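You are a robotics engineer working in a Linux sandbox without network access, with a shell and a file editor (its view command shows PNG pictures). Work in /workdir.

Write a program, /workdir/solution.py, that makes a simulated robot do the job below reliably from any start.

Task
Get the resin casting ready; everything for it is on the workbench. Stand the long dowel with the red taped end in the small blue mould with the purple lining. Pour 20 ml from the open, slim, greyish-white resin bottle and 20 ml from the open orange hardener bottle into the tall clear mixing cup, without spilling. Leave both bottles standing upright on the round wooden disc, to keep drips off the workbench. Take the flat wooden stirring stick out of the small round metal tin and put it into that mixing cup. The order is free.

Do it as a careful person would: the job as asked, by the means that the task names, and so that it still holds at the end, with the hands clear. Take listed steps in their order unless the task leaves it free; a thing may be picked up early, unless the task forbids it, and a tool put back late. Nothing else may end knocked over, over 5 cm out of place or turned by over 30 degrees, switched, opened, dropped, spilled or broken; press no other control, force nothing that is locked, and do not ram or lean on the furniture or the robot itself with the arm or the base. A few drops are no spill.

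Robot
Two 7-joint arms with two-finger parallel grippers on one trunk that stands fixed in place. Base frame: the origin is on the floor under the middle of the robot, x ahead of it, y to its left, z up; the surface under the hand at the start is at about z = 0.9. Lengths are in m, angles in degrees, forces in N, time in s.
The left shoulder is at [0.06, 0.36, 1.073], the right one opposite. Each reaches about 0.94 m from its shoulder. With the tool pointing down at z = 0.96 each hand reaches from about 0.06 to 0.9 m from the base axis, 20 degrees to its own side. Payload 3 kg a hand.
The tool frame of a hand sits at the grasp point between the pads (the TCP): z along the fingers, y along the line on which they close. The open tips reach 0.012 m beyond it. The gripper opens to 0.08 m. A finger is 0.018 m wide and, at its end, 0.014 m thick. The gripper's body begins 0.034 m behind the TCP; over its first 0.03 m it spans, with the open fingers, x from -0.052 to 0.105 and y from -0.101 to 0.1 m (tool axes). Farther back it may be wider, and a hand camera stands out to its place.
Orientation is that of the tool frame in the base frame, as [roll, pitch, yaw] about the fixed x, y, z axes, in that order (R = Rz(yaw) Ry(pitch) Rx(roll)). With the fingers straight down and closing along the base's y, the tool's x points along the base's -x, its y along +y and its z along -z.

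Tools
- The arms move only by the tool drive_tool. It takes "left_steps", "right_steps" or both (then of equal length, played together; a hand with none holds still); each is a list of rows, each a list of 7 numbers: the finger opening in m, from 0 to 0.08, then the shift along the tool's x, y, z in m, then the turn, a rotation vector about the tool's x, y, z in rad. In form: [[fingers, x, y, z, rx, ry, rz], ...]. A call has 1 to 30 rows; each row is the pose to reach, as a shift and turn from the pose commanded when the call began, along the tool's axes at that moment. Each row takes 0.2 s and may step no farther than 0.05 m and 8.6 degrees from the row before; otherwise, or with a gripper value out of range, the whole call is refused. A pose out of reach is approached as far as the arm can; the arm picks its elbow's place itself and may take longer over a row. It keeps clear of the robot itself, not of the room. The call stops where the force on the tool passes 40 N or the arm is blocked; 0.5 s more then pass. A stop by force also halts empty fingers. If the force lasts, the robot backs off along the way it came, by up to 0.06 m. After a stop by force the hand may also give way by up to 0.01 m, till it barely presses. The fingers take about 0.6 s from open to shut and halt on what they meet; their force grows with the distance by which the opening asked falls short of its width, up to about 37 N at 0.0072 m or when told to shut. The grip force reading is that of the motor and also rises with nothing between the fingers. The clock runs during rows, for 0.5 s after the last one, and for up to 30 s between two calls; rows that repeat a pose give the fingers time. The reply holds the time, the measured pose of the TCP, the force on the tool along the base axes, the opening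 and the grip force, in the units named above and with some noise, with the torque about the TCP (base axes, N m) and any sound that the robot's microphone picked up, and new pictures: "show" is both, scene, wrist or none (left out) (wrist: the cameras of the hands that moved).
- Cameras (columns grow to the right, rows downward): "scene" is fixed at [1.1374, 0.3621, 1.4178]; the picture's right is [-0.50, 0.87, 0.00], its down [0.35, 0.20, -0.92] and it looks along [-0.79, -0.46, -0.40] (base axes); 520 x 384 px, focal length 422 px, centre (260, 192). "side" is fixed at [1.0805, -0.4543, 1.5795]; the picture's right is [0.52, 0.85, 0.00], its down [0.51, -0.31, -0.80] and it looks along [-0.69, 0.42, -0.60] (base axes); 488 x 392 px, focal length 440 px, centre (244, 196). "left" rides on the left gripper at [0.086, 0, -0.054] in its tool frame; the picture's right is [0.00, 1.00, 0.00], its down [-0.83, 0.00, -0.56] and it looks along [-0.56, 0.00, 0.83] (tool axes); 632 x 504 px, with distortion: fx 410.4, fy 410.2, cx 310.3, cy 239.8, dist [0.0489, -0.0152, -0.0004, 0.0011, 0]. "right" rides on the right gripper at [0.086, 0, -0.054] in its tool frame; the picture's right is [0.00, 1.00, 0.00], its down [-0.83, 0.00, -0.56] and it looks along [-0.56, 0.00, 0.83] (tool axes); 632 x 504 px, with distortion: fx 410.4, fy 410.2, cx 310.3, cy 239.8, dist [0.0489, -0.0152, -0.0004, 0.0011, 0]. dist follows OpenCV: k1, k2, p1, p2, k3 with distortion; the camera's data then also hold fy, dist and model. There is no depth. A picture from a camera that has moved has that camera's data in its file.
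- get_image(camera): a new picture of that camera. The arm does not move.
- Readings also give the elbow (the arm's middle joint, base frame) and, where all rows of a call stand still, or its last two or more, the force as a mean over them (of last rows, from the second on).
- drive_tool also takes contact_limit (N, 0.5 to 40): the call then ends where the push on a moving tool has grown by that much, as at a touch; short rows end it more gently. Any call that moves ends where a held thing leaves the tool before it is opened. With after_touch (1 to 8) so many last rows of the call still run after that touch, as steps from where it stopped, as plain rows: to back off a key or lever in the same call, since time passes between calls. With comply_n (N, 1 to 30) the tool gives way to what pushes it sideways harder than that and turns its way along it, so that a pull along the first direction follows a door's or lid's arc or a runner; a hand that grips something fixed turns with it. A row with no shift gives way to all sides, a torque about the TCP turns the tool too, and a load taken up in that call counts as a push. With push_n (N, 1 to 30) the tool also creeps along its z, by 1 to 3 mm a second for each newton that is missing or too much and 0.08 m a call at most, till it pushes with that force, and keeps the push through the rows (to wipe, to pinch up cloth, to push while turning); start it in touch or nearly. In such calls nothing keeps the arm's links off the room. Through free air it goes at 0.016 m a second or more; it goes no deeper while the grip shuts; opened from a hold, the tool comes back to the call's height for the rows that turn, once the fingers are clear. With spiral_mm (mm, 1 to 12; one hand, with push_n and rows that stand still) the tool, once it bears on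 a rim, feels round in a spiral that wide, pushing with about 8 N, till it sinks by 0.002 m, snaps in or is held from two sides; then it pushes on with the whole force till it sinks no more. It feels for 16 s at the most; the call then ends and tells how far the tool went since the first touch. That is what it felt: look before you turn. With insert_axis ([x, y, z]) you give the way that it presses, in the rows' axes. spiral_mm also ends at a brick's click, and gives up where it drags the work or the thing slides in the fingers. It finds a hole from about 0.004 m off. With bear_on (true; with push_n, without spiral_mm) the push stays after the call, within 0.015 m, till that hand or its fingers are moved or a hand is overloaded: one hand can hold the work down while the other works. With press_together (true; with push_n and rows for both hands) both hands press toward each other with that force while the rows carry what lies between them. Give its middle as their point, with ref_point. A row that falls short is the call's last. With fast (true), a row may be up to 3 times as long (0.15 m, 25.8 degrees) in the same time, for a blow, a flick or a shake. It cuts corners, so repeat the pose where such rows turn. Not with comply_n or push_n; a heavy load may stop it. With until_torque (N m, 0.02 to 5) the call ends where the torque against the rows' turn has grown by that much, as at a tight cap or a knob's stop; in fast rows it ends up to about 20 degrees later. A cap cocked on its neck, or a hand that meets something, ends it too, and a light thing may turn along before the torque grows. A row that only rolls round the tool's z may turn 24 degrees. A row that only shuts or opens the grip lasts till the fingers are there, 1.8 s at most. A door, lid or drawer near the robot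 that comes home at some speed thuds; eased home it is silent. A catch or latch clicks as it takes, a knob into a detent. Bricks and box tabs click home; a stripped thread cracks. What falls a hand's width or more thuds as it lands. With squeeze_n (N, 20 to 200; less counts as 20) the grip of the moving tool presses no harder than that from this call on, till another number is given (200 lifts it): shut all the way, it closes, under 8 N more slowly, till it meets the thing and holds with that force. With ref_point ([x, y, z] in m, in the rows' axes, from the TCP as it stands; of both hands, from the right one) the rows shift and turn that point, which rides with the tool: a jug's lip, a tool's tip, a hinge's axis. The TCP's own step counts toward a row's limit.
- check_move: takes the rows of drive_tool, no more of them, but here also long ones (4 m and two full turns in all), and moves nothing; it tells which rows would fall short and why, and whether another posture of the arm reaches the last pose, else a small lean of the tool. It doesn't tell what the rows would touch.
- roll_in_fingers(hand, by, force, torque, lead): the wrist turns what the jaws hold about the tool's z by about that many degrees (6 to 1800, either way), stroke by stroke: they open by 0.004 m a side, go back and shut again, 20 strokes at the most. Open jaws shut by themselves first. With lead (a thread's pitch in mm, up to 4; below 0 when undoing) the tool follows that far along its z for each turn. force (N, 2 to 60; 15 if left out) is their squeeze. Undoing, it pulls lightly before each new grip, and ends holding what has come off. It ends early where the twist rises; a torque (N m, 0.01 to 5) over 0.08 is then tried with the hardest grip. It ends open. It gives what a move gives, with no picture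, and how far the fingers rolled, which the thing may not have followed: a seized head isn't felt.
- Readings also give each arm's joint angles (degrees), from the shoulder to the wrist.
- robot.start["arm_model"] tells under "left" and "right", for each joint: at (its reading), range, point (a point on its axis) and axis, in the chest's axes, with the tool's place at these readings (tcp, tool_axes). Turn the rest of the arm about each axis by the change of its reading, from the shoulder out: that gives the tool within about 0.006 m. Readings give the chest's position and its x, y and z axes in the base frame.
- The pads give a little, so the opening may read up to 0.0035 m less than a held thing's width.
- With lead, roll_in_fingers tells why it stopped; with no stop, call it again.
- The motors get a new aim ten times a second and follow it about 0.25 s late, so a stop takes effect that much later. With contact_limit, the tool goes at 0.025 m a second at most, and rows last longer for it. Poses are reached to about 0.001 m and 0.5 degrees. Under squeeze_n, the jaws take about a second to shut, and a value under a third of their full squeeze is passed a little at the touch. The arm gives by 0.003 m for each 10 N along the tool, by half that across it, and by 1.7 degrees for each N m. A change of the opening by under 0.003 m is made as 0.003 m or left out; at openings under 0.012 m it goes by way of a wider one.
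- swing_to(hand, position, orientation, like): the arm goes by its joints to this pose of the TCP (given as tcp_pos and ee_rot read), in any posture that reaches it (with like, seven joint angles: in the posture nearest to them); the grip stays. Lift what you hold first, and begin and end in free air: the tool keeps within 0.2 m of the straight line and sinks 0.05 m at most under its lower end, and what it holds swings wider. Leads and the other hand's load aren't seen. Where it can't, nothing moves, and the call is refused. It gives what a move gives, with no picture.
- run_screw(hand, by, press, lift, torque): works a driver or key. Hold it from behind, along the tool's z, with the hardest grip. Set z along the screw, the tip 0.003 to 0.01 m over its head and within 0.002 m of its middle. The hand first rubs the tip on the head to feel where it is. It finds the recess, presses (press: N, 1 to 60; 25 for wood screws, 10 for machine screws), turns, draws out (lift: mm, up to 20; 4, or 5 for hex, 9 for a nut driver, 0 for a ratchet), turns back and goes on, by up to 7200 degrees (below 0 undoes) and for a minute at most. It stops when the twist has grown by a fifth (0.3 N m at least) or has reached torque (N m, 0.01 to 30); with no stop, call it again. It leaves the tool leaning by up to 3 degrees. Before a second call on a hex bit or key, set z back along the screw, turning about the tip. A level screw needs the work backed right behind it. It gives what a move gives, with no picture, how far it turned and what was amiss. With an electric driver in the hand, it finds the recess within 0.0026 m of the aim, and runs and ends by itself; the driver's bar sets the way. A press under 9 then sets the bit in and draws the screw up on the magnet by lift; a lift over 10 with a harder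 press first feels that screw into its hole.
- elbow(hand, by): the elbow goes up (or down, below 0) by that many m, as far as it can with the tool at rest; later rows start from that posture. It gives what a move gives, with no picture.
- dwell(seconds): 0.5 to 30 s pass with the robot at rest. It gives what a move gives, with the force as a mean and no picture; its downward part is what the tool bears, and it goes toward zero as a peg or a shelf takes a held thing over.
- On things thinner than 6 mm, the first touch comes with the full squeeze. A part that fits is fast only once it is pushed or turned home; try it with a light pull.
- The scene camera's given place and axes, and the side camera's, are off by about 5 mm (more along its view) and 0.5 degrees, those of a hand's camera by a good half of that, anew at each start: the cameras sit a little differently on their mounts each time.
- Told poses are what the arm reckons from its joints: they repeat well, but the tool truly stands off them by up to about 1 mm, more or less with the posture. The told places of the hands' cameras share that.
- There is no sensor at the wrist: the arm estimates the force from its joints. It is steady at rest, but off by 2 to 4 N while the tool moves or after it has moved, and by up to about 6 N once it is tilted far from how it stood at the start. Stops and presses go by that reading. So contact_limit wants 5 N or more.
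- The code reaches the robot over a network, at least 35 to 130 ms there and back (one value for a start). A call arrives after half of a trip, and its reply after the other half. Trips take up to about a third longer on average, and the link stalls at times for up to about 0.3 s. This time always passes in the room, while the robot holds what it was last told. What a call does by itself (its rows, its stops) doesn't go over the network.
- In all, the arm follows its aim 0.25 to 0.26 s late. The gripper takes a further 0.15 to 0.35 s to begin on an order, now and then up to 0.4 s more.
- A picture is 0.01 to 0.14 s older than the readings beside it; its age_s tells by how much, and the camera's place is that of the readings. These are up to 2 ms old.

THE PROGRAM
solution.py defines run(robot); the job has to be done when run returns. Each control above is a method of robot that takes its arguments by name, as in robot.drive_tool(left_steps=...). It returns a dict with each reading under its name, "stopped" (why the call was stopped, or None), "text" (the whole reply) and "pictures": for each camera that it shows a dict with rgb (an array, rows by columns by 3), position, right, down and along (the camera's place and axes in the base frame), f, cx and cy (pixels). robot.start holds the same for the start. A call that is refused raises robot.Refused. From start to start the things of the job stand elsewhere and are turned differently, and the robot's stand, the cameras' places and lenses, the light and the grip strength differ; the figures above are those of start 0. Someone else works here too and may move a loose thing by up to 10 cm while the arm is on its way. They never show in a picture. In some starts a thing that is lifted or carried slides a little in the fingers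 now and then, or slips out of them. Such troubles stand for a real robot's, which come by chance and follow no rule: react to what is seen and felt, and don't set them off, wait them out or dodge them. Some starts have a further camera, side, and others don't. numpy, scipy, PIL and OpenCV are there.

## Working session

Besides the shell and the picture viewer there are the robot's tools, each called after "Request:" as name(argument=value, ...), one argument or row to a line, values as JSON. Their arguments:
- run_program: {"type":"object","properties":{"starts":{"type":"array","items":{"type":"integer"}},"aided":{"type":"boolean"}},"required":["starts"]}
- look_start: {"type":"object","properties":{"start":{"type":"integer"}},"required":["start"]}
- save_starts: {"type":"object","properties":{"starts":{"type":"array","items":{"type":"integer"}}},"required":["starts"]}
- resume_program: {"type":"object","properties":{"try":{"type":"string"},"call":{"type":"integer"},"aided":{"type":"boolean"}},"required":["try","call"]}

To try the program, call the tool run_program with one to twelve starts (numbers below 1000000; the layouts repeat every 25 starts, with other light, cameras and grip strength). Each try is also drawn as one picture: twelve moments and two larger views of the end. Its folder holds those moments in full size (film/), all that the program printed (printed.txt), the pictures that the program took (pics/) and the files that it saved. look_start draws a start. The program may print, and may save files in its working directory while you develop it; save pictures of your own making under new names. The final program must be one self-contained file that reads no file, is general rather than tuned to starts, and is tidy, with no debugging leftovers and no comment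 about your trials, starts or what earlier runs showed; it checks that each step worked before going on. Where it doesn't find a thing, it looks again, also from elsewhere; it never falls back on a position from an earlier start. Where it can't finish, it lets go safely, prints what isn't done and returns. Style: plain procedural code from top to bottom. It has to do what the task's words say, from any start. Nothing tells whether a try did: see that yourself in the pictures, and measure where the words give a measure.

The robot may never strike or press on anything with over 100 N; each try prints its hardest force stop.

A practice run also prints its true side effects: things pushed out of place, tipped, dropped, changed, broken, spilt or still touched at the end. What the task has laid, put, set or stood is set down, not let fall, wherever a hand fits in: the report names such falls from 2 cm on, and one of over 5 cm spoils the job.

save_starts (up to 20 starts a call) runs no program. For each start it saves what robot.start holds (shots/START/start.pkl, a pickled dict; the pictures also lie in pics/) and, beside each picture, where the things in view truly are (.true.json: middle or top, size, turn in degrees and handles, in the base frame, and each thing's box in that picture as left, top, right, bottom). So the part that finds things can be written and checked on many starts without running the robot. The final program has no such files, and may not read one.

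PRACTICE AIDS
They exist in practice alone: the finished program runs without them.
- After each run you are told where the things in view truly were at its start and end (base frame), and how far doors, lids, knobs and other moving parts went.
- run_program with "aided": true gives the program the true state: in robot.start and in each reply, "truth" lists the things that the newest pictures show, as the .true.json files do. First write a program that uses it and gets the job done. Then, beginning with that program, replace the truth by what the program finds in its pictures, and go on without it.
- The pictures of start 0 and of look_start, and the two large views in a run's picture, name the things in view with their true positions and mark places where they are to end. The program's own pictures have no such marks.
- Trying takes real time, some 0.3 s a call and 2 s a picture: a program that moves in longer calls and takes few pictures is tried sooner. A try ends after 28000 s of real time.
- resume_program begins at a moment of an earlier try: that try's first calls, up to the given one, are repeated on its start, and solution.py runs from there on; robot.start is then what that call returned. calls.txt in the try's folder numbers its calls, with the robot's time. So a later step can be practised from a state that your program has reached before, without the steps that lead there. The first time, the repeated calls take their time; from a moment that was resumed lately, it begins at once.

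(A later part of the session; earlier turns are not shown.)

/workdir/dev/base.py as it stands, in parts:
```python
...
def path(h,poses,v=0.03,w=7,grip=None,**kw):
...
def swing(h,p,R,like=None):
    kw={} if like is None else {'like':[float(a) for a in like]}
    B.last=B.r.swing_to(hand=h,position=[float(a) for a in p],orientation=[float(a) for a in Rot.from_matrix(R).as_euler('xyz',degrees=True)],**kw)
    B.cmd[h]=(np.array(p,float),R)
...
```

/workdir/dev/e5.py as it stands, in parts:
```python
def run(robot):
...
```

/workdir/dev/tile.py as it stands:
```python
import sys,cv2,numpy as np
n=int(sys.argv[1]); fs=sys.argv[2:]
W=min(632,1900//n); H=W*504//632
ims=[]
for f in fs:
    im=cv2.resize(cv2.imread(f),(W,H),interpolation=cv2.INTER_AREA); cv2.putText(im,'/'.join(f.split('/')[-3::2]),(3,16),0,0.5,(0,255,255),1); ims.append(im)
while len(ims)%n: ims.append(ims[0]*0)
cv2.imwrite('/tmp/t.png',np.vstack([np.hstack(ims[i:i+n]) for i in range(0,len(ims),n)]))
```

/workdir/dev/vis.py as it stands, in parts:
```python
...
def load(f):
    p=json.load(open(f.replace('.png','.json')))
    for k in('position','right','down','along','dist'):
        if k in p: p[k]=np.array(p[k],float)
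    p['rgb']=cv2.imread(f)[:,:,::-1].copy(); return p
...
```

Request:
run_program(
  starts=[1,2,4,5,6,8,9,10,11,12,13,14],
  aided=true,
)

```text
start 1: the program ran to its end; ended at 39 s after 15 calls; force stops 0; side effects: none; picture: runs/008_start1/film.png
truly, at the start (base frame, m): taped dowel middle [0.412, 0.332, 0.903], turned -7.0 degrees; silicone mould middle [0.448, 0.153, 0.931], turned 90.0 degrees; resin bottle middle [0.48, -0.1, 0.96], turned 90.0 degrees; mixing cup middle [0.609, -0.012, 0.947], turned 63.0 degrees; round table top middle [0.413, -0.275, 0.909], turned 105.0 degrees; hardener bottle middle [0.802, -0.121, 0.96], turned 33.0 degrees; stirring stick middle [0.621, 0.281, 0.954], turned 85.0 degrees; putty plug middle [0.82, 0.195, 1.007], turned 90.0 degrees; resin box lid middle [0.474, 0.429, 1.042], turned to 36.5 degrees (shut 0.0, open 170.0); stick tin middle [0.61, 0.27, 0.934], turned 90.0 degrees; measuring cup middle [0.619, 0.182, 0.916], turned -120.0 degrees; vase middle [0.82, 0.195, 0.96], turned 90.0 degrees; measuring cup middle [0.625, 0.114, 0.916], turned 110.0 degrees; putty scrap middle [0.686, -0.144, 0.901], turned 62.0 degrees; resin box middle [0.473, 0.429, 0.963], turned 60.0 degrees; plywood offcut middle [0.465, 0.191, 0.906], turned 94.0 degrees
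truly, at the end (base frame, m): taped dowel middle [0.412, 0.332, 0.903], turned -7.0 degrees; silicone mould middle [0.448, 0.153, 0.931], turned 90.0 degrees; resin bottle middle [0.48, -0.1, 0.96], turned 90.0 degrees; mixing cup middle [0.609, -0.012, 0.947], turned 63.0 degrees; round table top middle [0.413, -0.275, 0.909], turned 105.0 degrees; hardener bottle middle [0.802, -0.121, 0.96], turned 33.0 degrees; stirring stick middle [0.621, 0.281, 0.954], turned 85.0 degrees; resin box lid middle [0.474, 0.429, 1.042], turned to 36.5 degrees (shut 0.0, open 170.0); resin box middle [0.473, 0.429, 0.963], turned 60.0 degrees; sheathing tape middle [0.48, -0.55, 0.93], turned 90.0 degrees
truly, parts that move: resin box lid turns from 0 (shut) to 170 (open) degrees: 36.5 at the start, 36.5 to 36.5 on the way, 36.5 at the end

start 2: the program crashed; ended at 0 s after 1 calls; force stops 0; side effects: none; picture: runs/008_start2/film.png
truly, at the start (base frame, m): taped dowel middle [0.341, 0.451, 0.903], turned -153.0 degrees; silicone mould middle [0.397, 0.054, 0.931], turned 90.0 degrees; resin bottle middle [0.39, -0.2, 0.96], turned -14.0 degrees; mixing cup middle [0.59, -0.132, 0.947], turned -138.0 degrees; round table top middle [0.459, -0.443, 0.909], turned -94.0 degrees; hardener bottle middle [0.811, -0.186, 0.96], turned 7.0 degrees; stirring stick middle [0.571, 0.181, 0.954], turned 85.0 degrees; resin box lid middle [0.424, 0.329, 1.042], turned to 36.5 degrees (shut 0.0, open 170.0); putty plug middle [0.77, 0.095, 1.007], turned 90.0 degrees; stick tin middle [0.56, 0.17, 0.934], turned 90.0 degrees; measuring cup middle [0.568, 0.082, 0.916], turned -120.0 degrees; putty scrap middle [0.636, -0.244, 0.901], turned 62.0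 degrees; bottle cap middle [0.7, -0.35, 0.908], turned 90.0 degrees; measuring cup middle [0.574, 0.014, 0.916], turned 110.0 degrees; bottle cap middle [0.7, -0.42, 0.908], turned 90.0 degrees; vase middle [0.77, 0.095, 0.96], turned 90.0 degrees
truly, at the end (base frame, m): taped dowel middle [0.341, 0.451, 0.903], turned -153.0 degrees; silicone mould middle [0.397, 0.054, 0.931], turned 90.0 degrees; resin bottle middle [0.39, -0.2, 0.96], turned -14.0 degrees; mixing cup middle [0.59, -0.132, 0.947], turned -138.0 degrees; round table top middle [0.459, -0.443, 0.909], turned -94.0 degrees; hardener bottle middle [0.811, -0.186, 0.96], turned 7.0 degrees; stirring stick middle [0.571, 0.181, 0.954], turned 85.0 degrees; resin box lid middle [0.424, 0.329, 1.042], turned to 36.5 degrees (shut 0.0, open 170.0); putty plug middle [0.77, 0.095, 1.007], turned 90.0 degrees; stick tin middle [0.56, 0.17, 0.934], turned 90.0 degrees; measuring cup middle [0.568, 0.082, 0.916], turned -120.0 degrees; putty scrap middle [0.636, -0.244, 0.901], turned 62.0 degrees; bottle cap middle [0.7, -0.35, 0.908], turned 90.0 degrees; measuring cup middle [0.574, 0.014, 0.916], turned 110.0 degrees; bottle cap middle [0.7, -0.42, 0.908], turned 90.0 degrees; vase middle [0.77, 0.095, 0.96], turned 90.0 degrees
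truly, parts that move: resin box lid turns from 0 (shut) to 170 (open) degrees: 36.5 at the start, 36.5 to 36.5 on the way, 36.5 at the end
Traceback (most recent call last):
  File "solution.py", line 78, in run
    move('left',[0.35,0.55,1.35],aim(0,90),v=0.045,w=8)
    ~~~~^^^^^^^^^^^^^^^^^^^^^^^^^^^^^^^^^^^^^^^^^^^^^^^
  File "solution.py", line 41, in move
    def move(h,p,R=None,**kw): return path(h,[(p,B.cmd[h][1] if R is None else R)],**kw)
                                      ~~~~^^^^^^^^^^^^^^^^^^^^^^^^^^^^^^^^^^^^^^^^^^^^^^
  File "solution.py", line 34, in path
    B.last=B.r.drive_tool(**{h+'_steps':[[float(a) for a in r] for r in rows]},**kw)
           ~~~~~~~~~~~~~~^^^^^^^^^^^^^^^^^^^^^^^^^^^^^^^^^^^^^^^^^^^^^^^^^^^^^^^^^^^
Refused: 0.0801 is not a number from 0 to 0.08

start 4: the program ran to its end; ended at 40 s after 15 calls; force stops 0; side effects: none; picture: runs/008_start4/film.png
truly, at the start (base frame, m): taped dowel middle [0.556, 0.29, 0.903], turned 179.0 degrees; silicone mould middle [0.398, 0.103, 0.931], turned 90.0 degrees; resin bottle middle [0.396, -0.176, 0.96], turned -65.0 degrees; mixing cup middle [0.687, -0.055, 0.947], turned 74.0 degrees; round table top middle [0.382, -0.347, 0.909], turned -176.0 degrees; hardener bottle middle [0.782, -0.134, 0.96], turned -72.0 degrees; stirring stick middle [0.571, 0.231, 0.954], turned 85.0 degrees; resin box lid middle [0.424, 0.379, 1.042], turned to 36.5 degrees (shut 0.0, open 170.0); stick tin middle [0.56, 0.22, 0.934], turned 90.0 degrees; resin box middle [0.423, 0.379, 0.963], turned 60.0 degrees; measuring cup middle [0.569, 0.132, 0.916], turned -120.0 degrees; putty plug middle [0.771, 0.145, 1.007], turned 90.0 degrees; plywood offcut middle [0.415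, 0.141, 0.906], turned 94.0 degrees; crumpled cling film middle [0.398, 0.098, 0.918]; measuring cup middle [0.575, 0.064, 0.916], turned 110.0 degrees; putty scrap middle [0.636, -0.194, 0.901], turned 62.0 degrees
truly, at the end (base frame, m): taped dowel middle [0.556, 0.29, 0.903], turned 179.0 degrees; silicone mould middle [0.398, 0.103, 0.931], turned 90.0 degrees; resin bottle middle [0.396, -0.176, 0.96], turned -65.0 degrees; mixing cup middle [0.687, -0.055, 0.947], turned 74.0 degrees; round table top middle [0.382, -0.347, 0.909], turned -176.0 degrees; hardener bottle middle [0.782, -0.134, 0.96], turned -72.0 degrees; stirring stick middle [0.571, 0.231, 0.954], turned 85.0 degrees; resin box lid middle [0.424, 0.379, 1.042], turned to 36.5 degrees (shut 0.0, open 170.0); sheathing tape middle [0.43, -0.6, 0.93], turned 90.0 degrees; resin box middle [0.423, 0.379, 0.963], turned 60.0 degrees
truly, parts that move: resin box lid turns from 0 (shut) to 170 (open) degrees: 36.5 at the start, 36.5 to 36.5 on the way, 36.5 at the end

start 5: the program ran to its end; ended at 38 s after 15 calls; force stops 0; side effects: none; picture: runs/008_start5/film.png
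truly, at the start (base frame, m): taped dowel middle [0.362, 0.282, 0.903], turned -7.0 degrees; silicone mould middle [0.397, 0.104, 0.931], turned 90.0 degrees; resin bottle middle [0.603, -0.283, 0.96], turned 155.0 degrees; mixing cup middle [0.565, -0.042, 0.947], turned -175.0 degrees; round table top middle [0.359, -0.38, 0.909], turned 90.0 degrees; hardener bottle middle [0.667, -0.029, 0.96], turned 39.0 degrees; stirring stick middle [0.571, 0.231, 0.954], turned 85.0 degrees; putty scrap middle [0.636, -0.194, 0.901], turned 62.0 degrees; bottle cap middle [0.7, -0.3, 0.908], turned 90.0 degrees; resin box lid middle [0.424, 0.379, 1.042], turned to 36.5 degrees (shut 0.0, open 170.0); bottle cap middle [0.7, -0.37, 0.908], turned 90.0 degrees; stick tin middle [0.56, 0.22, 0.934], turned 90.0 degrees; measuring cup middle [0.568, 0.132, 0.916], turned -120.0 degrees; crumpled cling film middle [0.398, 0.099, 0.918]; putty plug middle [0.77, 0.145, 1.007], turned 90.0 degrees; plywood offcut middle [0.414, 0.141, 0.906], turned 94.0 degrees
truly, at the end (base frame, m): taped dowel middle [0.362, 0.282, 0.903], turned -7.0 degrees; silicone mould middle [0.397, 0.104, 0.931], turned 90.0 degrees; resin bottle middle [0.603, -0.283, 0.96], turned 155.0 degrees; mixing cup middle [0.565, -0.042, 0.947], turned -175.0 degrees; round table top middle [0.359, -0.38, 0.909], turned 90.0 degrees; hardener bottle middle [0.667, -0.029, 0.96], turned 39.0 degrees; stirring stick middle [0.571, 0.231, 0.954], turned 85.0 degrees; resin box lid middle [0.424, 0.379, 1.042], turned to 36.5 degrees (shut 0.0, open 170.0); sheathing tape middle [0.43, -0.6, 0.93], turned 90.0 degrees; resin box middle [0.423, 0.38, 0.963], turned 60.0 degrees; tape scrap middle [0.355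, 0.621, 0.911], turned 26.0 degrees; paint stand middle [0.409, 0.636, 0.925], turned 24.0 degrees
truly, parts that move: resin box lid turns from 0 (shut) to 170 (open) degrees: 36.5 at the start, 36.5 to 36.5 on the way, 36.5 at the end

start 6: the program ran to its end; ended at 38 s after 15 calls; force stops 0; side effects: none; picture: runs/008_start6/film.png
truly, at the start (base frame, m): taped dowel middle [0.412, 0.332, 0.903], turned -7.0 degrees; silicone mould middle [0.447, 0.154, 0.931], turned 90.0 degrees; resin bottle middle [0.399, -0.112, 0.96], turned 63.0 degrees; mixing cup middle [0.636, -0.034, 0.947], turned 24.0 degrees; round table top middle [0.45, -0.303, 0.909], turned 75.0 degrees; hardener bottle middle [0.744, -0.086, 0.96], turned 15.0 degrees; stirring stick middle [0.621, 0.281, 0.954], turned 85.0 degrees; resin box lid middle [0.474, 0.429, 1.042], turned to 36.5 degrees (shut 0.0, open 170.0); putty scrap middle [0.686, -0.144, 0.901], turned 62.0 degrees; bottle cap middle [0.75, -0.25, 0.908], turned 90.0 degrees; stick tin middle [0.61, 0.27, 0.934], turned 90.0 degrees; crumpled cling film middle [0.448, 0.149, 0.918]; plywood offcut middle [0.464, 0.191, 0.906], turned 94.0 degrees; measuring cup middle [0.618, 0.182, 0.916], turned -120.0 degrees; resin box middle [0.473, 0.43, 0.963], turned 60.0 degrees; bottle cap middle [0.75, -0.32, 0.908], turned 90.0 degrees
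truly, at the end (base frame, m): taped dowel middle [0.412, 0.332, 0.903], turned -7.0 degrees; silicone mould middle [0.447, 0.154, 0.931], turned 90.0 degrees; resin bottle middle [0.399, -0.112, 0.96], turned 63.0 degrees; mixing cup middle [0.636, -0.034, 0.947], turned 24.0 degrees; round table top middle [0.45, -0.303, 0.909], turned 75.0 degrees; hardener bottle middle [0.744, -0.086, 0.96], turned 15.0 degrees; stirring stick middle [0.621, 0.281, 0.954], turned 85.0 degrees; resin box lid middle [0.474, 0.429, 1.042], turned to 36.5 degrees (shut 0.0, open 170.0); resin box middle [0.473, 0.43, 0.963], turned 60.0 degrees; sheathing tape middle [0.48, -0.55, 0.93], turned 90.0 degrees
truly, parts that move: resin box lid turns from 0 (shut) to 170 (open) degrees: 36.5 at the start, 36.5 to 36.5 on the way, 36.5 at the end

start 8: the program ran to its end; ended at 37 s after 15 calls; force stops 0; side effects: none; picture: runs/008_start8/film.png
truly, at the start (base frame, m): taped dowel middle [0.412, 0.282, 0.903], turned -7.0 degrees; silicone mould middle [0.447, 0.104, 0.931], turned 90.0 degrees; resin bottle middle [0.672, -0.254, 0.96], turned 173.0 degrees; mixing cup middle [0.615, -0.093, 0.947], turned 80.0 degrees; round table top middle [0.476, -0.361, 0.909], turned 135.0 degrees; hardener bottle middle [0.682, -0.369, 0.96], turned 70.0 degrees; stirring stick middle [0.621, 0.231, 0.954], turned 85.0 degrees; resin box lid middle [0.474, 0.379, 1.042], turned to 36.5 degrees (shut 0.0, open 170.0); crumpled cling film middle [0.448, 0.099, 0.918]; plywood offcut middle [0.464, 0.141, 0.906], turned 94.0 degrees; stick tin middle [0.61, 0.22, 0.934], turned 90.0 degrees; wood splint middle [0.393, 0.034, 0.902], turned 94.0 degrees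; measuring cup middle [0.618, 0.132, 0.916], turned -120.0 degrees; bottle cap middle [0.75, -0.3, 0.908], turned 90.0 degrees; measuring cup middle [0.624, 0.064, 0.916], turned 110.0 degrees; bottle cap middle [0.75, -0.37, 0.908], turned 90.0 degrees
truly, at the end (base frame, m): taped dowel middle [0.412, 0.282, 0.903], turned -7.0 degrees; silicone mould middle [0.447, 0.104, 0.931], turned 90.0 degrees; resin bottle middle [0.672, -0.254, 0.96], turned 173.0 degrees; mixing cup middle [0.615, -0.093, 0.947], turned 80.0 degrees; round table top middle [0.476, -0.361, 0.909], turned 135.0 degrees; hardener bottle middle [0.682, -0.369, 0.96], turned 70.0 degrees; stirring stick middle [0.621, 0.231, 0.954], turned 85.0 degrees; resin box lid middle [0.474, 0.379, 1.042], turned to 36.5 degrees (shut 0.0, open 170.0); sheathing tape middle [0.48, -0.6, 0.93], turned 90.0 degrees; resin box middle [0.473, 0.38, 0.963], turned 60.0 degrees
truly, parts that move: resin box lid turns from 0 (shut) to 170 (open) degrees: 36.5 at the start, 36.5 to 36.5 on the way, 36.5 at the end

start 9: the program ran to its end; ended at 38 s after 15 calls; force stops 0; side effects: none; picture: runs/008_start9/film.png
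truly, at the start (base frame, m): taped dowel middle [0.399, 0.25, 0.903], turned -176.0 degrees; silicone mould middle [0.397, 0.054, 0.931], turned 90.0 degrees; resin bottle middle [0.51, -0.32, 0.96], turned 179.0 degrees; mixing cup middle [0.74, -0.106, 0.947], turned 99.0 degrees; round table top middle [0.33, -0.378, 0.909], turned 2.0 degrees; hardener bottle middle [0.498, -0.07, 0.96], turned -125.0 degrees; stirring stick middle [0.571, 0.181, 0.954], turned 85.0 degrees; resin box lid middle [0.424, 0.329, 1.042], turned to 36.5 degrees (shut 0.0, open 170.0); stick tin middle [0.56, 0.17, 0.934], turned 90.0 degrees; crumpled cling film middle [0.398, 0.049, 0.918]; plywood offcut middle [0.414, 0.091, 0.906], turned 94.0 degrees; measuring cup middle [0.568, 0.082, 0.916], turned -120.0 degrees; measuring cup middle [0.574, 0.014, 0.916], turned 110.0 degrees; resin box middle [0.423, 0.33, 0.963], turned 60.0 degrees; putty plug middle [0.77, 0.095, 1.007], turned 90.0 degrees; wood splint middle [0.343, -0.016, 0.902], turned 94.0 degrees
truly, at the end (base frame, m): taped dowel middle [0.399, 0.25, 0.903], turned -176.0 degrees; silicone mould middle [0.397, 0.054, 0.931], turned 90.0 degrees; resin bottle middle [0.51, -0.32, 0.96], turned 179.0 degrees; mixing cup middle [0.74, -0.106, 0.947], turned 99.0 degrees; round table top middle [0.33, -0.378, 0.909], turned 2.0 degrees; hardener bottle middle [0.498, -0.07, 0.96], turned -125.0 degrees; stirring stick middle [0.571, 0.181, 0.954], turned 85.0 degrees; resin box lid middle [0.424, 0.329, 1.042], turned to 36.5 degrees (shut 0.0, open 170.0); sheathing tape middle [0.43, -0.65, 0.93], turned 90.0 degrees; tape scrap middle [0.355, 0.571, 0.911], turned 26.0 degrees; paint stand middle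 [0.409, 0.586, 0.925], turned 24.0 degrees; paint stand middle [0.259, 0.638, 0.925], turned 82.0 degrees
truly, parts that move: resin box lid turns from 0 (shut) to 170 (open) degrees: 36.5 at the start, 36.5 to 36.5 on the way, 36.5 at the end

start 10: the program ran to its end; ended at 39 s after 15 calls; force stops 0; side effects: none; picture: runs/008_start10/film.png
truly, at the start (base frame, m): taped dowel middle [0.383, 0.31, 0.903], turned 2.0 degrees; silicone mould middle [0.397, 0.104, 0.931], turned 90.0 degrees; resin bottle middle [0.528, -0.356, 0.96], turned -69.0 degrees; mixing cup middle [0.513, -0.078, 0.947], turned 21.0 degrees; round table top middle [0.324, -0.397, 0.909], turned -86.0 degrees; hardener bottle middle [0.667, -0.018, 0.96], turned 160.0 degrees; stirring stick middle [0.571, 0.231, 0.954], turned 85.0 degrees; putty scrap middle [0.636, -0.194, 0.901], turned 62.0 degrees; bottle cap middle [0.7, -0.3, 0.908], turned 90.0 degrees; bottle cap middle [0.7, -0.37, 0.908], turned 90.0 degrees; resin box lid middle [0.424, 0.379, 1.042], turned to 36.5 degrees (shut 0.0, open 170.0); putty plug middle [0.77, 0.145, 1.007], turned 90.0 degrees; stick tin middle [0.56, 0.22, 0.934], turned 90.0 degrees; measuring cup middle [0.568, 0.132, 0.916], turned -120.0 degrees; measuring cup middle [0.574, 0.064, 0.916], turned 110.0 degrees; crumpled cling film middle [0.398, 0.099, 0.918]
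truly, at the end (base frame, m): taped dowel middle [0.383, 0.31, 0.903], turned 2.0 degrees; silicone mould middle [0.397, 0.104, 0.931], turned 90.0 degrees; resin bottle middle [0.528, -0.356, 0.96], turned -69.0 degrees; mixing cup middle [0.513, -0.078, 0.947], turned 21.0 degrees; round table top middle [0.324, -0.397, 0.909], turned -86.0 degrees; hardener bottle middle [0.667, -0.018, 0.96], turned 160.0 degrees; stirring stick middle [0.571, 0.231, 0.954], turned 85.0 degrees; resin box lid middle [0.424, 0.379, 1.042], turned to 36.5 degrees (shut 0.0, open 170.0); sheathing tape middle [0.43, -0.6, 0.93], turned 90.0 degrees; resin box middle [0.423, 0.38, 0.963], turned 60.0 degrees; tape scrap middle [0.355, 0.621, 0.911], turned 26.0 degrees
truly, parts that move: resin box lid turns from 0 (shut) to 170 (open) degrees: 36.5 at the start, 36.5 to 36.5 on the way, 36.5 at the end

start 11: the program ran to its end; ended at 39 s after 15 calls; force stops 0; side effects: none; picture: runs/008_start11/film.png
truly, at the start (base frame, m): taped dowel middle [0.329, 0.229, 0.903], turned -176.0 degrees; silicone mould middle [0.397, 0.054, 0.931], turned 90.0 degrees; resin bottle middle [0.5, -0.22, 0.96], turned 121.0 degrees; mixing cup middle [0.654, -0.186, 0.947], turned 21.0 degrees; round table top middle [0.41, -0.447, 0.909], turned 79.0 degrees; hardener bottle middle [0.672, -0.039, 0.96], turned -174.0 degrees; stirring stick middle [0.571, 0.181, 0.954], turned 85.0 degrees; resin box lid middle [0.424, 0.329, 1.042], turned to 36.5 degrees (shut 0.0, open 170.0); stick tin middle [0.56, 0.17, 0.934], turned 90.0 degrees; resin box middle [0.423, 0.33, 0.963], turned 60.0 degrees; plywood offcut middle [0.414, 0.091, 0.906], turned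 94.0 degrees; crumpled cling film middle [0.398, 0.049, 0.918]; measuring cup middle [0.568, 0.082, 0.916], turned -120.0 degrees; measuring cup middle [0.574, 0.014, 0.916], turned 110.0 degrees; putty plug middle [0.77, 0.095, 1.007], turned 90.0 degrees; putty scrap middle [0.636, -0.244, 0.901], turned 62.0 degrees
truly, at the end (base frame, m): taped dowel middle [0.329, 0.229, 0.903], turned -176.0 degrees; silicone mould middle [0.397, 0.054, 0.931], turned 90.0 degrees; resin bottle middle [0.5, -0.22, 0.96], turned 121.0 degrees; mixing cup middle [0.654, -0.186, 0.947], turned 21.0 degrees; round table top middle [0.41, -0.447, 0.909], turned 79.0 degrees; hardener bottle middle [0.672, -0.039, 0.96], turned -174.0 degrees; stirring stick middle [0.571, 0.181, 0.954], turned 85.0 degrees; resin box lid middle [0.424, 0.329, 1.042], turned to 36.5 degrees (shut 0.0, open 170.0); sheathing tape middle [0.43, -0.65, 0.93], turned 90.0 degrees; tape scrap middle [0.355, 0.571, 0.911], turned 26.0 degrees; paint stand middle [0.409, 0.586, 0.925], turned 24.0 degrees
truly, parts that move: resin box lid turns from 0 (shut) to 170 (open) degrees: 36.5 at the start, 36.5 to 36.5 on the way, 36.5 at the end

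start 12: the program crashed; ended at 0 s after 1 calls; force stops 0; side effects: none; picture: runs/008_start12/film.png
truly, at the start (base frame, m): taped dowel middle [0.362, 0.232, 0.903], turned -7.0 degrees; silicone mould middle [0.398, 0.053, 0.931], turned 90.0 degrees; resin bottle middle [0.59, -0.229, 0.96], turned 179.0 degrees; mixing cup middle [0.635, -0.078, 0.947], turned 28.0 degrees; round table top middle [0.394, -0.39, 0.909], turned -89.0 degrees; hardener bottle middle [0.799, -0.223, 0.96], turned -50.0 degrees; stirring stick middle [0.571, 0.181, 0.954], turned 85.0 degrees; resin box lid middle [0.424, 0.329, 1.042], turned to 36.5 degrees (shut 0.0, open 170.0); putty scrap middle [0.636, -0.244, 0.901], turned 62.0 degrees; putty plug middle [0.771, 0.095, 1.007], turned 90.0 degrees; stick tin middle [0.56, 0.17, 0.934], turned 90.0 degrees; measuring cup middle [0.569, 0.082, 0.916], turned -120.0 degrees; bottle cap middle [0.7, -0.35, 0.908], turned 90.0 degrees; measuring cup middle [0.575, 0.014, 0.916], turned 110.0 degrees; crumpled cling film middle [0.398, 0.048, 0.918]; plywood offcut middle [0.415, 0.091, 0.906], turned 94.0 degrees
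truly, at the end (base frame, m): taped dowel middle [0.362, 0.232, 0.903], turned -7.0 degrees; silicone mould middle [0.398, 0.053, 0.931], turned 90.0 degrees; resin bottle middle [0.59, -0.229, 0.96], turned 179.0 degrees; mixing cup middle [0.635, -0.078, 0.947], turned 28.0 degrees; round table top middle [0.394, -0.39, 0.909], turned -89.0 degrees; hardener bottle middle [0.799, -0.223, 0.96], turned -50.0 degrees; stirring stick middle [0.571, 0.181, 0.954], turned 85.0 degrees; resin box lid middle [0.424, 0.329, 1.042], turned to 36.5 degrees (shut 0.0, open 170.0); putty scrap middle [0.636, -0.244, 0.901], turned 62.0 degrees; putty plug middle [0.771, 0.095, 1.007], turned 90.0 degrees; stick tin middle [0.56, 0.17, 0.934], turned 90.0 degrees; measuring cup middle [0.569, 0.082, 0.916], turned -120.0 degrees; bottle cap middle [0.7, -0.35, 0.908], turned 90.0 degrees; measuring cup middle [0.575, 0.014, 0.916], turned 110.0 degrees; crumpled cling film middle [0.398, 0.048, 0.918]; plywood offcut middle [0.415, 0.091, 0.906], turned 94.0 degrees
truly, parts that move: resin box lid turns from 0 (shut) to 170 (open) degrees: 36.5 at the start, 36.5 to 36.5 on the way, 36.5 at the end
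Traceback (most recent call last):
  File "solution.py", line 78, in run
    move('left',[0.35,0.55,1.35],aim(0,90),v=0.045,w=8)
    ~~~~^^^^^^^^^^^^^^^^^^^^^^^^^^^^^^^^^^^^^^^^^^^^^^^
  File "solution.py", line 41, in move
    def move(h,p,R=None,**kw): return path(h,[(p,B.cmd[h][1] if R is None else R)],**kw)
                                      ~~~~^^^^^^^^^^^^^^^^^^^^^^^^^^^^^^^^^^^^^^^^^^^^^^
  File "solution.py", line 34, in path
    B.last=B.r.drive_tool(**{h+'_steps':[[float(a) for a in r] for r in rows]},**kw)
           ~~~~~~~~~~~~~~^^^^^^^^^^^^^^^^^^^^^^^^^^^^^^^^^^^^^^^^^^^^^^^^^^^^^^^^^^^
Refused: 0.0801 is not a number from 0 to 0.08

start 13: the program ran to its end; ended at 38 s after 15 calls; force stops 0; side effects: none; picture: runs/008_start13/film.png
truly, at the start (base frame, m): taped dowel middle [0.327, 0.476, 0.903], turned -4.0 degrees; silicone mould middle [0.397, 0.104, 0.931], turned 90.0 degrees; resin bottle middle [0.465, -0.177, 0.96], turned -128.0 degrees; mixing cup middle [0.737, -0.038, 0.947], turned -70.0 degrees; round table top middle [0.386, -0.384, 0.909], turned -122.0 degrees; hardener bottle middle [0.62, -0.269, 0.96], turned -35.0 degrees; stirring stick middle [0.571, 0.231, 0.954], turned 85.0 degrees; resin box lid middle [0.424, 0.379, 1.042], turned to 36.5 degrees (shut 0.0, open 170.0); putty plug middle [0.77, 0.145, 1.007], turned 90.0 degrees; stick tin middle [0.56, 0.22, 0.934], turned 90.0 degrees; measuring cup middle [0.568, 0.132, 0.916], turned -120.0 degrees; putty scrap middle [0.636, -0.194, 0.901], turned 62.0 degrees; resin box middle [0.423, 0.38, 0.963], turned 60.0 degrees; vase middle [0.77, 0.145, 0.96], turned 90.0 degrees; measuring cup middle [0.574, 0.064, 0.916], turned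 110.0 degrees; bottle cap middle [0.7, -0.3, 0.908], turned 90.0 degrees
truly, at the end (base frame, m): taped dowel middle [0.327, 0.476, 0.903], turned -4.0 degrees; silicone mould middle [0.397, 0.104, 0.931], turned 90.0 degrees; resin bottle middle [0.465, -0.177, 0.96], turned -128.0 degrees; mixing cup middle [0.737, -0.038, 0.947], turned -70.0 degrees; round table top middle [0.386, -0.384, 0.909], turned -122.0 degrees; hardener bottle middle [0.62, -0.269, 0.96], turned -35.0 degrees; stirring stick middle [0.571, 0.231, 0.954], turned 85.0 degrees; resin box lid middle [0.424, 0.379, 1.042], turned to 36.5 degrees (shut 0.0, open 170.0); sheathing tape middle [0.43, -0.6, 0.93], turned 90.0 degrees; resin box middle [0.423, 0.38, 0.963], turned 60.0 degrees; tape scrap middle [0.355, 0.621, 0.911], turned 26.0 degrees; paint stand middle [0.409, 0.636, 0.925], turned 24.0 degrees
truly, parts that move: resin box lid turns from 0 (shut) to 170 (open) degrees: 36.5 at the start, 36.5 to 36.5 on the way, 36.5 at the end

start 14: the program ran to its end; ended at 38 s after 15 calls; force stops 0; side effects: none; picture: runs/008_start14/film.png
truly, at the start (base frame, m): taped dowel middle [0.443, 0.496, 0.903], turned -160.0 degrees; silicone mould middle [0.398, 0.103, 0.931], turned 90.0 degrees; resin bottle middle [0.53, -0.015, 0.96], turned 177.0 degrees; mixing cup middle [0.663, -0.102, 0.947], turned -64.0 degrees; round table top middle [0.362, -0.366, 0.909], turned -42.0 degrees; hardener bottle middle [0.682, 0.037, 0.96], turned 162.0 degrees; stirring stick middle [0.571, 0.231, 0.954], turned 85.0 degrees; resin box lid middle [0.424, 0.379, 1.042], turned to 36.5 degrees (shut 0.0, open 170.0); stick tin middle [0.56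, 0.22, 0.934], turned 90.0 degrees; resin box middle [0.423, 0.379, 0.963], turned 60.0 degrees; putty plug middle [0.771, 0.145, 1.007], turned 90.0 degrees; measuring cup middle [0.569, 0.132, 0.916], turned -120.0 degrees; vase middle [0.771, 0.145, 0.96], turned 90.0 degrees; plywood offcut middle [0.415, 0.141, 0.906], turned 94.0 degrees; measuring cup middle [0.575, 0.064, 0.916], turned 110.0 degrees; putty scrap middle [0.636, -0.194, 0.901], turned 62.0 degrees
truly, at the end (base frame, m): taped dowel middle [0.443, 0.496, 0.903], turned -160.0 degrees; silicone mould middle [0.398, 0.103, 0.931], turned 90.0 degrees; resin bottle middle [0.53, -0.015, 0.96], turned 177.0 degrees; mixing cup middle [0.663, -0.102, 0.947], turned -64.0 degrees; round table top middle [0.362, -0.366, 0.909], turned -42.0 degrees; hardener bottle middle [0.682, 0.037, 0.96], turned 162.0 degrees; stirring stick middle [0.571, 0.231, 0.954], turned 85.0 degrees; resin box lid middle [0.424, 0.379, 1.042], turned to 36.5 degrees (shut 0.0, open 170.0); sheathing tape middle [0.43, -0.6, 0.93], turned 90.0 degrees; resin box middle [0.423, 0.379, 0.963], turned 60.0 degrees; tape scrap middle [0.355, 0.621, 0.911], turned 26.0 degrees; paint stand middle [0.409, 0.636, 0.925], turned 24.0 degrees
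truly, parts that move: resin box lid turns from 0 (shut) to 170 (open) degrees: 36.5 at the start, 36.5 to 36.5 on the way, 36.5 at the end
```

```bash
cd /workdir; ls runs
```

```text
002_start0
003_start0
004_start0
005_start0
006_start0
007_start3
008_start1
008_start10
008_start11
008_start12
008_start13
008_start14
008_start2
008_start4
008_start5
008_start6
008_start8
008_start9
```

```bash
cd /workdir
mkdir -p src; cat > src/p1_base.py <<'E'
"""Get the resin casting ready.

The hand cameras survey the workbench. The right arm pours from both bottles and stands them on the disc,
then the left arm puts the stirring stick into the mixing cup and stands the dowel in the mould.
Lengths are in m, angles in degrees and volumes in ml, unless a name or a comment says otherwise.
"""
import cv2
import numpy as np
from scipy import ndimage
from scipy.optimize import least_squares
from scipy.spatial.transform import Rotation

BENCH = 0.9
UP = np.array([0.0, 0.0, 1.0])

# Sizes of the things. An outline lists (radius, height) of a round thing from its foot to its top.
BOTTLE = np.array([(0.019, 0.0), (0.021, 0.003), (0.021, 0.096), (0.0115, 0.105), (0.0115, 0.1195)])
CUP = np.array([(0.025, 0.0), (0.0355, 0.094)])
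DISC_RADIUS, DISC_HEIGHT = 0.11, 0.018
TIN_RADIUS, TIN_HEIGHT = 0.027, 0.068
MOULD_RADIUS, MOULD_TOP = 0.024, 0.05
DOWEL_LENGTH, DOWEL_RADIUS, TAPE_LENGTH = 0.24, 0.0035, 0.05
STICK_LENGTH, STICK_WIDTH = 0.114, 0.01


# ---------------------------------------------------------------- geometry

def unit(v):
    v = np.asarray(v, float)
    return v / np.linalg.norm(v, axis=-1, keepdims=True)


def turn(axis, degrees):
    return cv2.Rodrigues(unit(axis) * np.radians(degrees))[0]


def rotvec(matrix):
    return Rotation.from_matrix(matrix).as_rotvec()


def heading(azimuth):
    return np.array([np.cos(np.radians(azimuth)), np.sin(np.radians(azimuth)), 0.0])


def bearing(v):
    return np.degrees(np.arctan2(v[1], v[0]))


def at_height(xy, z):
    return np.array([xy[0], xy[1], z])


def aim(azimuth, pitch):
    """Tool axes with the fingers along azimuth, pitch below the level; under 90 the camera is underneath."""
    return turn(UP, azimuth) @ turn([0, 1, 0], pitch - 90) @ np.diag([-1.0, 1.0, -1.0])


def circle(centre, radius, count=72):
    a = np.linspace(0, 2 * np.pi, count, endpoint=False)
    return np.asarray(centre) + radius * np.stack([np.cos(a), np.sin(a), 0 * a], -1)

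E
cat > src/p2_camera.py <<'E'

# ---------------------------------------------------------------- pictures

def make_view(picture, hand, opening, mount):
    """A hand camera's picture with its log colours and a mask that leaves out the fingers."""
    rows, cols = np.indices(picture['rgb'].shape[:2])
    f, cx, cy = picture['f'], picture['cx'], picture['cy']
    fingers = (rows > cy + 0.24 * f) & (np.abs(cols - cx) > f * (5 * opening - 0.08))
    view = {'hand': hand, 'rgb': picture['rgb'], 'free': (~fingers).astype(np.float32),
            'log': np.log(cv2.GaussianBlur(picture['rgb'].astype(np.float32), (0, 0), 0.7) + 6),
            'K': np.array([[f, 0, cx], [0, picture.get('fy', f), cy], [0, 0, 1]]),
            'dist': np.array(picture.get('dist', np.zeros(5)), float),
            'told': (np.array(picture['position']), np.stack([picture[k] for k in ('right', 'down', 'along')], -1))}
    view['eye'], view['axes'] = mounted(view, mount)
    return view


def mounted(view, mount):
    """The camera's place and axes, with the shift and turn by which it sits off its told place."""
    eye, axes = view['told']
    return eye + axes @ mount[:3], axes @ cv2.Rodrigues(mount[3:])[0]


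def project(view, points):
    """Pixels of points; those far outside the field of view land outside the picture."""
    p = (np.asarray(points) - view['eye']) @ view['axes']
    z = np.maximum(p[..., 2], 1e-4)
    x, y = np.clip(p[..., 0] / z, -1.3, 1.3), np.clip(p[..., 1] / z, -1.3, 1.3)
    k1, k2, p1, p2, k3 = view['dist']
    r = x * x + y * y
    g = 1 + r * (k1 + r * (k2 + r * k3))
    K = view['K']
    return np.stack([K[0, 2] + K[0, 0] * (x * g + 2 * p1 * x * y + p2 * (r + 2 * x * x)),
                     K[1, 2] + K[1, 1] * (y * g + p1 * (r + 2 * y * y) + 2 * p2 * x * y)], -1).astype(np.float32)


def rays(view, pixels):
    """Directions, in the camera's axes, in which it sees these pixels."""
    xy = cv2.undistortPoints(np.asarray(pixels, float).reshape(-1, 1, 2), view['K'], view['dist'])[:, 0]
    return np.c_[xy, np.ones(len(xy))]


def on_plane(eye, directions, z):
    return eye + directions * ((z - eye[..., 2]) / directions[:, 2])[:, None]


def sample(image, pixels):
    """The image's values at an array of pixels of any shape; 0 outside the picture."""
    flat = pixels.reshape(-1, pixels.shape[-2], 2)
    values = cv2.remap(image, flat[..., 0], flat[..., 1], cv2.INTER_LINEAR)
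    return values.reshape(pixels.shape[:-1] + image.shape[2:])


def level_grid(area, step, z):
    """Points of a level plane over area = (x from, x to, y from, y to); rows go along x."""
    x, y = np.meshgrid(np.arange(area[0], area[1], step), np.arange(area[2], area[3], step), indexing='ij')
    return np.stack([x, y, np.full_like(x, z)], -1).astype(np.float32)


def around(xy, reach):
    return xy[0] - reach, xy[0] + reach, xy[1] - reach, xy[1] + reach


def bench_marks(view):
    """Stains and holes of the bench top: their places, descriptors and viewing rays."""
    grid = level_grid(WORK_AREA, 0.001, BENCH)
    pixels = project(view, grid)
    seen = cv2.erode((sample(view['free'], pixels) > 0.99).astype(np.uint8), np.ones((21, 21)))
    grey = view['log'].mean(-1)
    detail = sample(grey - cv2.GaussianBlur(grey, (0, 0), 12), pixels)
    points, descriptors = cv2.SIFT_create(600, contrastThreshold=0.03).detectAndCompute(
        np.clip(128 + 300 * detail, 0, 255).astype(np.uint8), seen)
    if len(points) < 2:
        return None
    places = np.array([(WORK_AREA[0] + 0.001 * k.pt[1], WORK_AREA[2] + 0.001 * k.pt[0], BENCH) for k in points])
    return places, descriptors, rays(view, project(view, places))


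def calibrate(views):
    """Find how each hand camera sits on its mount, so that all views agree about the bench top."""
    marks = [bench_marks(view) for view in views]
    pairs = []
    for i, a in enumerate(marks):
        for j, b in enumerate(marks[:i]):
            if a is not None and b is not None:
                near = np.linalg.norm(a[0][:, None] - b[0][None], axis=-1) < 0.025
                pairs += [(i, j, a[2][m[0].queryIdx], b[2][m[0].trainIdx])
                          for m in cv2.BFMatcher().knnMatch(a[1], b[1], 1, mask=near.astype(np.uint8))
                          if m and m[0].distance < 200]
    if len(pairs) < 60:
        return {'left': np.zeros(6), 'right': np.zeros(6)}
    first, second, rays_first, rays_second = (np.array(column) for column in zip(*pairs))
    spread = np.tile([0.003] * 3 + [0.005] * 3, 2)

    def misfit(x):
        poses = [mounted(view, x[:6] if view['hand'] == 'left' else x[6:]) for view in views]
        eyes, axes = (np.array(column) for column in zip(*poses))
        a = on_plane(eyes[first], np.einsum('nij,nj->ni', axes[first], rays_first), BENCH)
        b = on_plane(eyes[second], np.einsum('nij,nj->ni', axes[second], rays_second), BENCH)
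        return np.r_[(a - b)[:, :2].ravel(), 0.0005 * x / spread]

    x = np.zeros(12)
    for scale in (0.003, 0.0007):
        x = least_squares(misfit, x, loss='cauchy', f_scale=scale, x_scale=spread).x
    #DEV
    r = np.linalg.norm(misfit(x)[:-12].reshape(-1, 2), axis=1); print('calib', len(r), (r < 0.001).sum(), np.median(r).round(5), (x * 1000).round(1))
    #END
    return {'left': x[:6], 'right': x[6:]}

E
sed -i "s/^UP = np.array(\[0.0, 0.0, 1.0\])/WORK_AREA = (0.15, 0.95, -0.7, 0.7)\n&/" src/p1_base.py
cat > dev/off.py <<'E'
import json,glob,pickle,os,sys,time
for f in sorted(glob.glob('/workdir/src/p*.py')): exec(compile(open(f).read(),f,'exec'))
np.set_printoptions(precision=4,suppress=True,linewidth=200)
def loadpic(f):
    p=json.load(open(f.replace('.png','.json')))
    for k in('position','right','down','along','dist'):
        if k in p: p[k]=np.array(p[k],float)
    p['rgb']=cv2.imread(f)[:,:,::-1].copy(); return p
def truth(s):
    T={}
    for f in glob.glob(f'/workdir/shots/{s%25}/pics/*.true.json'):
        for o in json.load(open(f))['things']: T[o['name']]=o
    return T
def survey_views(run,n=12):
    fs=[f for f in sorted(glob.glob(run+'/pics/*.png')) if '000_' not in f][:n]
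    V=[make_view(loadpic(f),f[:-4].split('_')[-1],0.08,np.zeros(6)) for f in fs]
    c=run+'/mount.pkl'; c='/workdir/dev/cache_'+os.path.basename(run)+'.pkl'
    if os.path.exists(c): M=pickle.load(open(c,'rb'))
    else: M=calibrate(V); pickle.dump(M,open(c,'wb'))
    for v in V: v['eye'],v['axes']=mounted(v,M[v['hand']])
    return V,M
RUNS=['/workdir/runs/007_start3']+[f'/workdir/runs/008_start{s}' for s in(1,4,5,6,8,9,10,11,13,14)]
def sno(run): return int(run.split('start')[-1])
def save(im,f='/tmp/t.png'):
    im=np.clip(im,0,255).astype(np.uint8); cv2.imwrite(f,im[:,:,::-1] if im.ndim==3 else im)
def tile(ims,n):
    ims=list(ims)
    while len(ims)%n: ims.append(ims[0]*0)
    return np.vstack([np.hstack(ims[i:i+n]) for i in range(0,len(ims),n)])
E
cat > /tmp/a.py <<'E'
exec(open('/workdir/dev/off.py').read())
for r in RUNS:
    t=time.time(); V,M=survey_views(r); print(time.time()-t)
E
python3 /tmp/a.py
```

```text
calib 1417 800 0.00091 [ 1.7  1.   0.6 -3.7  2.8 -2.9  1.4  1.3 -1.8  0.5  4.   2.3]
6.670163631439209
calib 1701 789 0.00116 [-0.5  0.9  6.  -4.3 -2.2 -4.1  2.4 -0.3 -2.2 -1.8  9.8 -1.2]
6.297180414199829
calib 1842 817 0.00122 [ 2.2  0.4 -0.5 -2.4 -3.3 -1.2  0.4 -1.4 -0.3 -0.1 -2.3 -2.3]
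5.152592420578003
calib 1511 580 0.00154 [-2.1  0.8  1.3 -8.5  1.3 -0.8 -2.2 -0.   0.8 -6.  -0.7 -0.9]
6.112277984619141
calib 1491 622 0.00125 [ 0.7 -0.4 -5.2 -1.3 -0.3 -1.4 -0.8 -1.4 -0.7 -1.6  2.9  1.4]
4.454375505447388
calib 1880 854 0.00119 [ 0.2 -2.6 -3.7  4.8  0.4  6.7 -0.1 -0.9 -0.8 -3.1 -2.4  2.1]
4.4671409130096436
calib 1791 865 0.00106 [ 0.3  0.7 -4.4  0.2 -0.1  7.   1.2  2.6  0.  -1.3  6.  -6.4]
4.522348403930664
calib 1564 800 0.00096 [ 1.8  0.9  0.5 -1.   3.1 -4.  -1.  -3.3  1.4  0.3  2.  -1. ]
4.249765157699585
calib 1938 1090 0.00086 [ 1.4  0.6 -0.2 -2.1  1.6  2.  -0.5  0.3 -3.1  0.3  0.   0.2]
4.086343050003052
calib 1960 1079 0.00083 [-1.1 -0.1 -0.6 -2.5  5.8  0.6 -2.9 -1.2  4.1  1.6  2.5  0.4]
4.058706998825073
calib 1902 1054 0.00078 [-0.7 -1.1 -1.1 -1.1  5.7 -0.5  1.7  1.2 -6.6 -1.3 -0.5 -0.6]
3.951073408126831
```

```bash
cd /workdir; cat > /tmp/a.py <<'E'
exec(open('/workdir/dev/off.py').read())
# colour stats relative to the bench
for r in RUNS:
    V,M=survey_views(r); T=truth(sno(r)); out={}
    for v in V:
        L=v['log']; g=level_grid((0.28,0.9,-0.5,0.5),0.01,BENCH); px=project(v,g); ok=sample(v['free'],px)>0.99
        b=np.median(sample(L,px)[ok],0)
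        def ch(c): return np.array([c.mean(),c[0]-c[1],c[1]-c[2]])
        out.setdefault('bench'+v['hand'],[]).append(ch(b))
        d=T['taped dowel']; u=heading(d['yaw'])
        for n,p in (('resin',np.array(T['resin bottle']['centre'])+[0,0,-.02]),('hard',np.array(T['hardener bottle']['centre'])+[0,0,-0.03]),('disc',np.array(T['round table top']['centre'])+[0,0,0.009]),('red',np.array(d['centre'])+0.1*u),('dowel',np.array(d['centre'])-0.05*u),('mould',np.array(T['silicone mould']['centre'])+[0.021,0,0.017]),('tin',np.array(T['stick tin']['centre'])+[-0.012,0,0.034]),('towel',np.array(T['silicone mould']['centre'])+[-0.1,-0.08,-0.03]),('stick',np.array(T['stirring stick']['centre'])+[0.004,0.021,0.042])):
            q=project(v,p[None])
            if sample(v['free'],q)[0]>0.99: out.setdefault(n,[]).append(ch(sample(L,q)[0])-ch(b))
    print(sno(r),' '.join(k[:6]+str(np.median(x,0).round(2)).replace('  ',' ') for k,x in out.items()))
E
python3 /tmp/a.py | tr -s ' '; python3 dev/tile.py 4 $(for s in 1 4 5 6 8 9 10 11 13 14; do ls runs/008_start$s/pics/*right.png | sed -n 6p; done) $(for s in 1 4 5 6 8 9 ; do ls runs/008_start$s/pics/*left.png | sed -n 7p; done)
```

```text
3 benchr[4.64 0.15 0.32] resin[-0.24 -0.21 -0.28] hard[-0.66 0.36 0.35] disc[ 0.2 -0.03 -0.04] red[-0.46 0.8 -0.37] dowel[ 0.33 -0.1 -0.14] mould[-0.18 0.11 -0.82] tin[-1.26 -0.13 -0.31] stick[-0.17 0. -0.02] towel[ 0.39 -0.52 -0.52] benchl[4.94 0.19 0.31]
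1 benchr[4.73 0.14 0.22] resin[-0.15 -0.23 -0.29] disc[ 0.16 -0.02 -0.01] hard[-0.87 0.43 0.26] red[-0.47 0.98 -0.34] dowel[-0. -0.05 -0.11] mould[-0.12 0.12 -0.82] tin[-1.64 -0.12 -0.24] towel[ 0.36 -0.51 -0.47] benchl[4.7 0.07 0.23] stick[-0.16 0.03 -0.03]
4 benchr[4.72 0.16 0.28] resin[-0.1 -0.24 -0.32] disc[ 0.13 -0.04 -0.02] hard[-0.49 0.32 0.07] red[-0.58 1.02 -0.32] dowel[ 0.24 -0.1 -0.13] mould[-0.2 0.13 -0.81] tin[-1.46 -0.16 -0.32] stick[-0.14 -0.01 -0.03] towel[ 0.3 -0.54 -0.48] benchl[4.82 0.14 0.26]
5 benchr[4.64 0.17 0.34] resin[-0.31 -0.24 -0.34] disc[ 0.13 -0.03 -0.04] hard[-0.65 0.29 0.12] red[-0.5 1.07 -0.37] dowel[-0.18 -0.1 -0.14] mould[-0.24 0.15 -0.85] tin[-1.59 -0.15 -0.34] stick[-0.17 -0.01 -0.05] towel[ 0.32 -0.54 -0.51] benchl[4.65 0.17 0.31]
6 benchr[4.63 0.17 0.31] resin[-0.17 -0.23 -0.3 ] disc[ 0.14 -0.03 -0.01] hard[-0.83 0.38 0.17] red[-0.47 0.97 -0.34] dowel[-0.14 -0.05 -0.12] mould[-0.26 0.19 -0.8 ] tin[-1.67 -0.12 -0.28] towel[ 0.33 -0.51 -0.5 ] benchl[4.8 0.14 0.33] stick[-0.12 0.02 -0.04]
8 benchr[4.65 0.16 0.28] resin[-0.53 -0.21 -0.27] hard[-0.83 0.47 0.42] disc[ 0.15 -0.03 -0.02] red[-0.5 0.96 -0.33] dowel[-0.18 -0.03 -0.11] mould[-0.39 0.23 -0.87] tin[-1.6 -0.15 -0.31] towel[ 0.35 -0.5 -0.5 ] stick[-0.11 -0. -0.04] benchl[4.58 0.1 0.27]
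9 benchr[4.7 0.17 0.31] resin[-0.31 -0.22 -0.3 ] hard[-0.53 0.25 0.27] disc[ 0.15 -0.03 -0.03] red[-0.94 1.24 -0.44] dowel[ 0.19 -0.08 -0.09] mould[-0.36 0.17 -0.85] tin[-1.55 -0.17 -0.32] stick[-0.17 -0. -0.05] towel[ 0.36 -0.53 -0.49] benchl[4.71 0.24 0.34]
10 benchr[4.61 0.15 0.29] resin[-0.45 -0.22 -0.31] disc[ 0.12 -0.03 -0.04] hard[-0.71 0.4 0.32] red[-0.45 0.93 -0.35] dowel[-0. -0.1 -0.16] mould[-0.41 0.22 -0.94] tin[-1.5 -0.16 -0.32] stick[-0.14 -0. -0.04] towel[ 0.32 -0.53 -0.51] benchl[4.77 0.17 0.29]
11 benchr[4.71 0.21 0.31] resin[-0.25 -0.24 -0.3 ] disc[ 0.14 -0.03 -0.05] hard[-0.6 0.36 0.23] dowel[ 0.21 -0.09 -0.12] mould[-0.14 0.1 -0.79] tin[-1.52 -0.17 -0.3 ] stick[-0.1 0. -0.04] towel[ 0.34 -0.53 -0.52] benchl[4.74 0.19 0.3 ] red[-0.58 0.98 -0.34]
13 benchr[4.79 0.13 0.29] resin[-0.08 -0.25 -0.31] hard[-0.58 0.31 0.21] disc[ 0.12 -0.04 -0.03] mould[-0.31 0.18 -0.89] tin[-1.52 -0.18 -0.32] stick[-0.09 -0.01 -0.04] towel[ 0.31 -0.54 -0.49] benchl[4.73 0.19 0.33] red[-0.64 1.06 -0.44] dowel[ 0.14 -0.1 -0.14]
14 benchr[4.89 0.29 0.37] disc[ 0.1 -0.03 -0.02] resin[-0. -0.25 -0.31] hard[-0.72 0.39 0.34] red[-0.8 1.01 -0.41] mould[-0.18 0.12 -0.81] tin[-1.44 -0.15 -0.28] stick[-0.12 0.01 -0.05] towel[ 0.32 -0.52 -0.5 ] benchl[4.81 0.16 0.32] dowel[ 0.22 -0.1 -0.19]
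```

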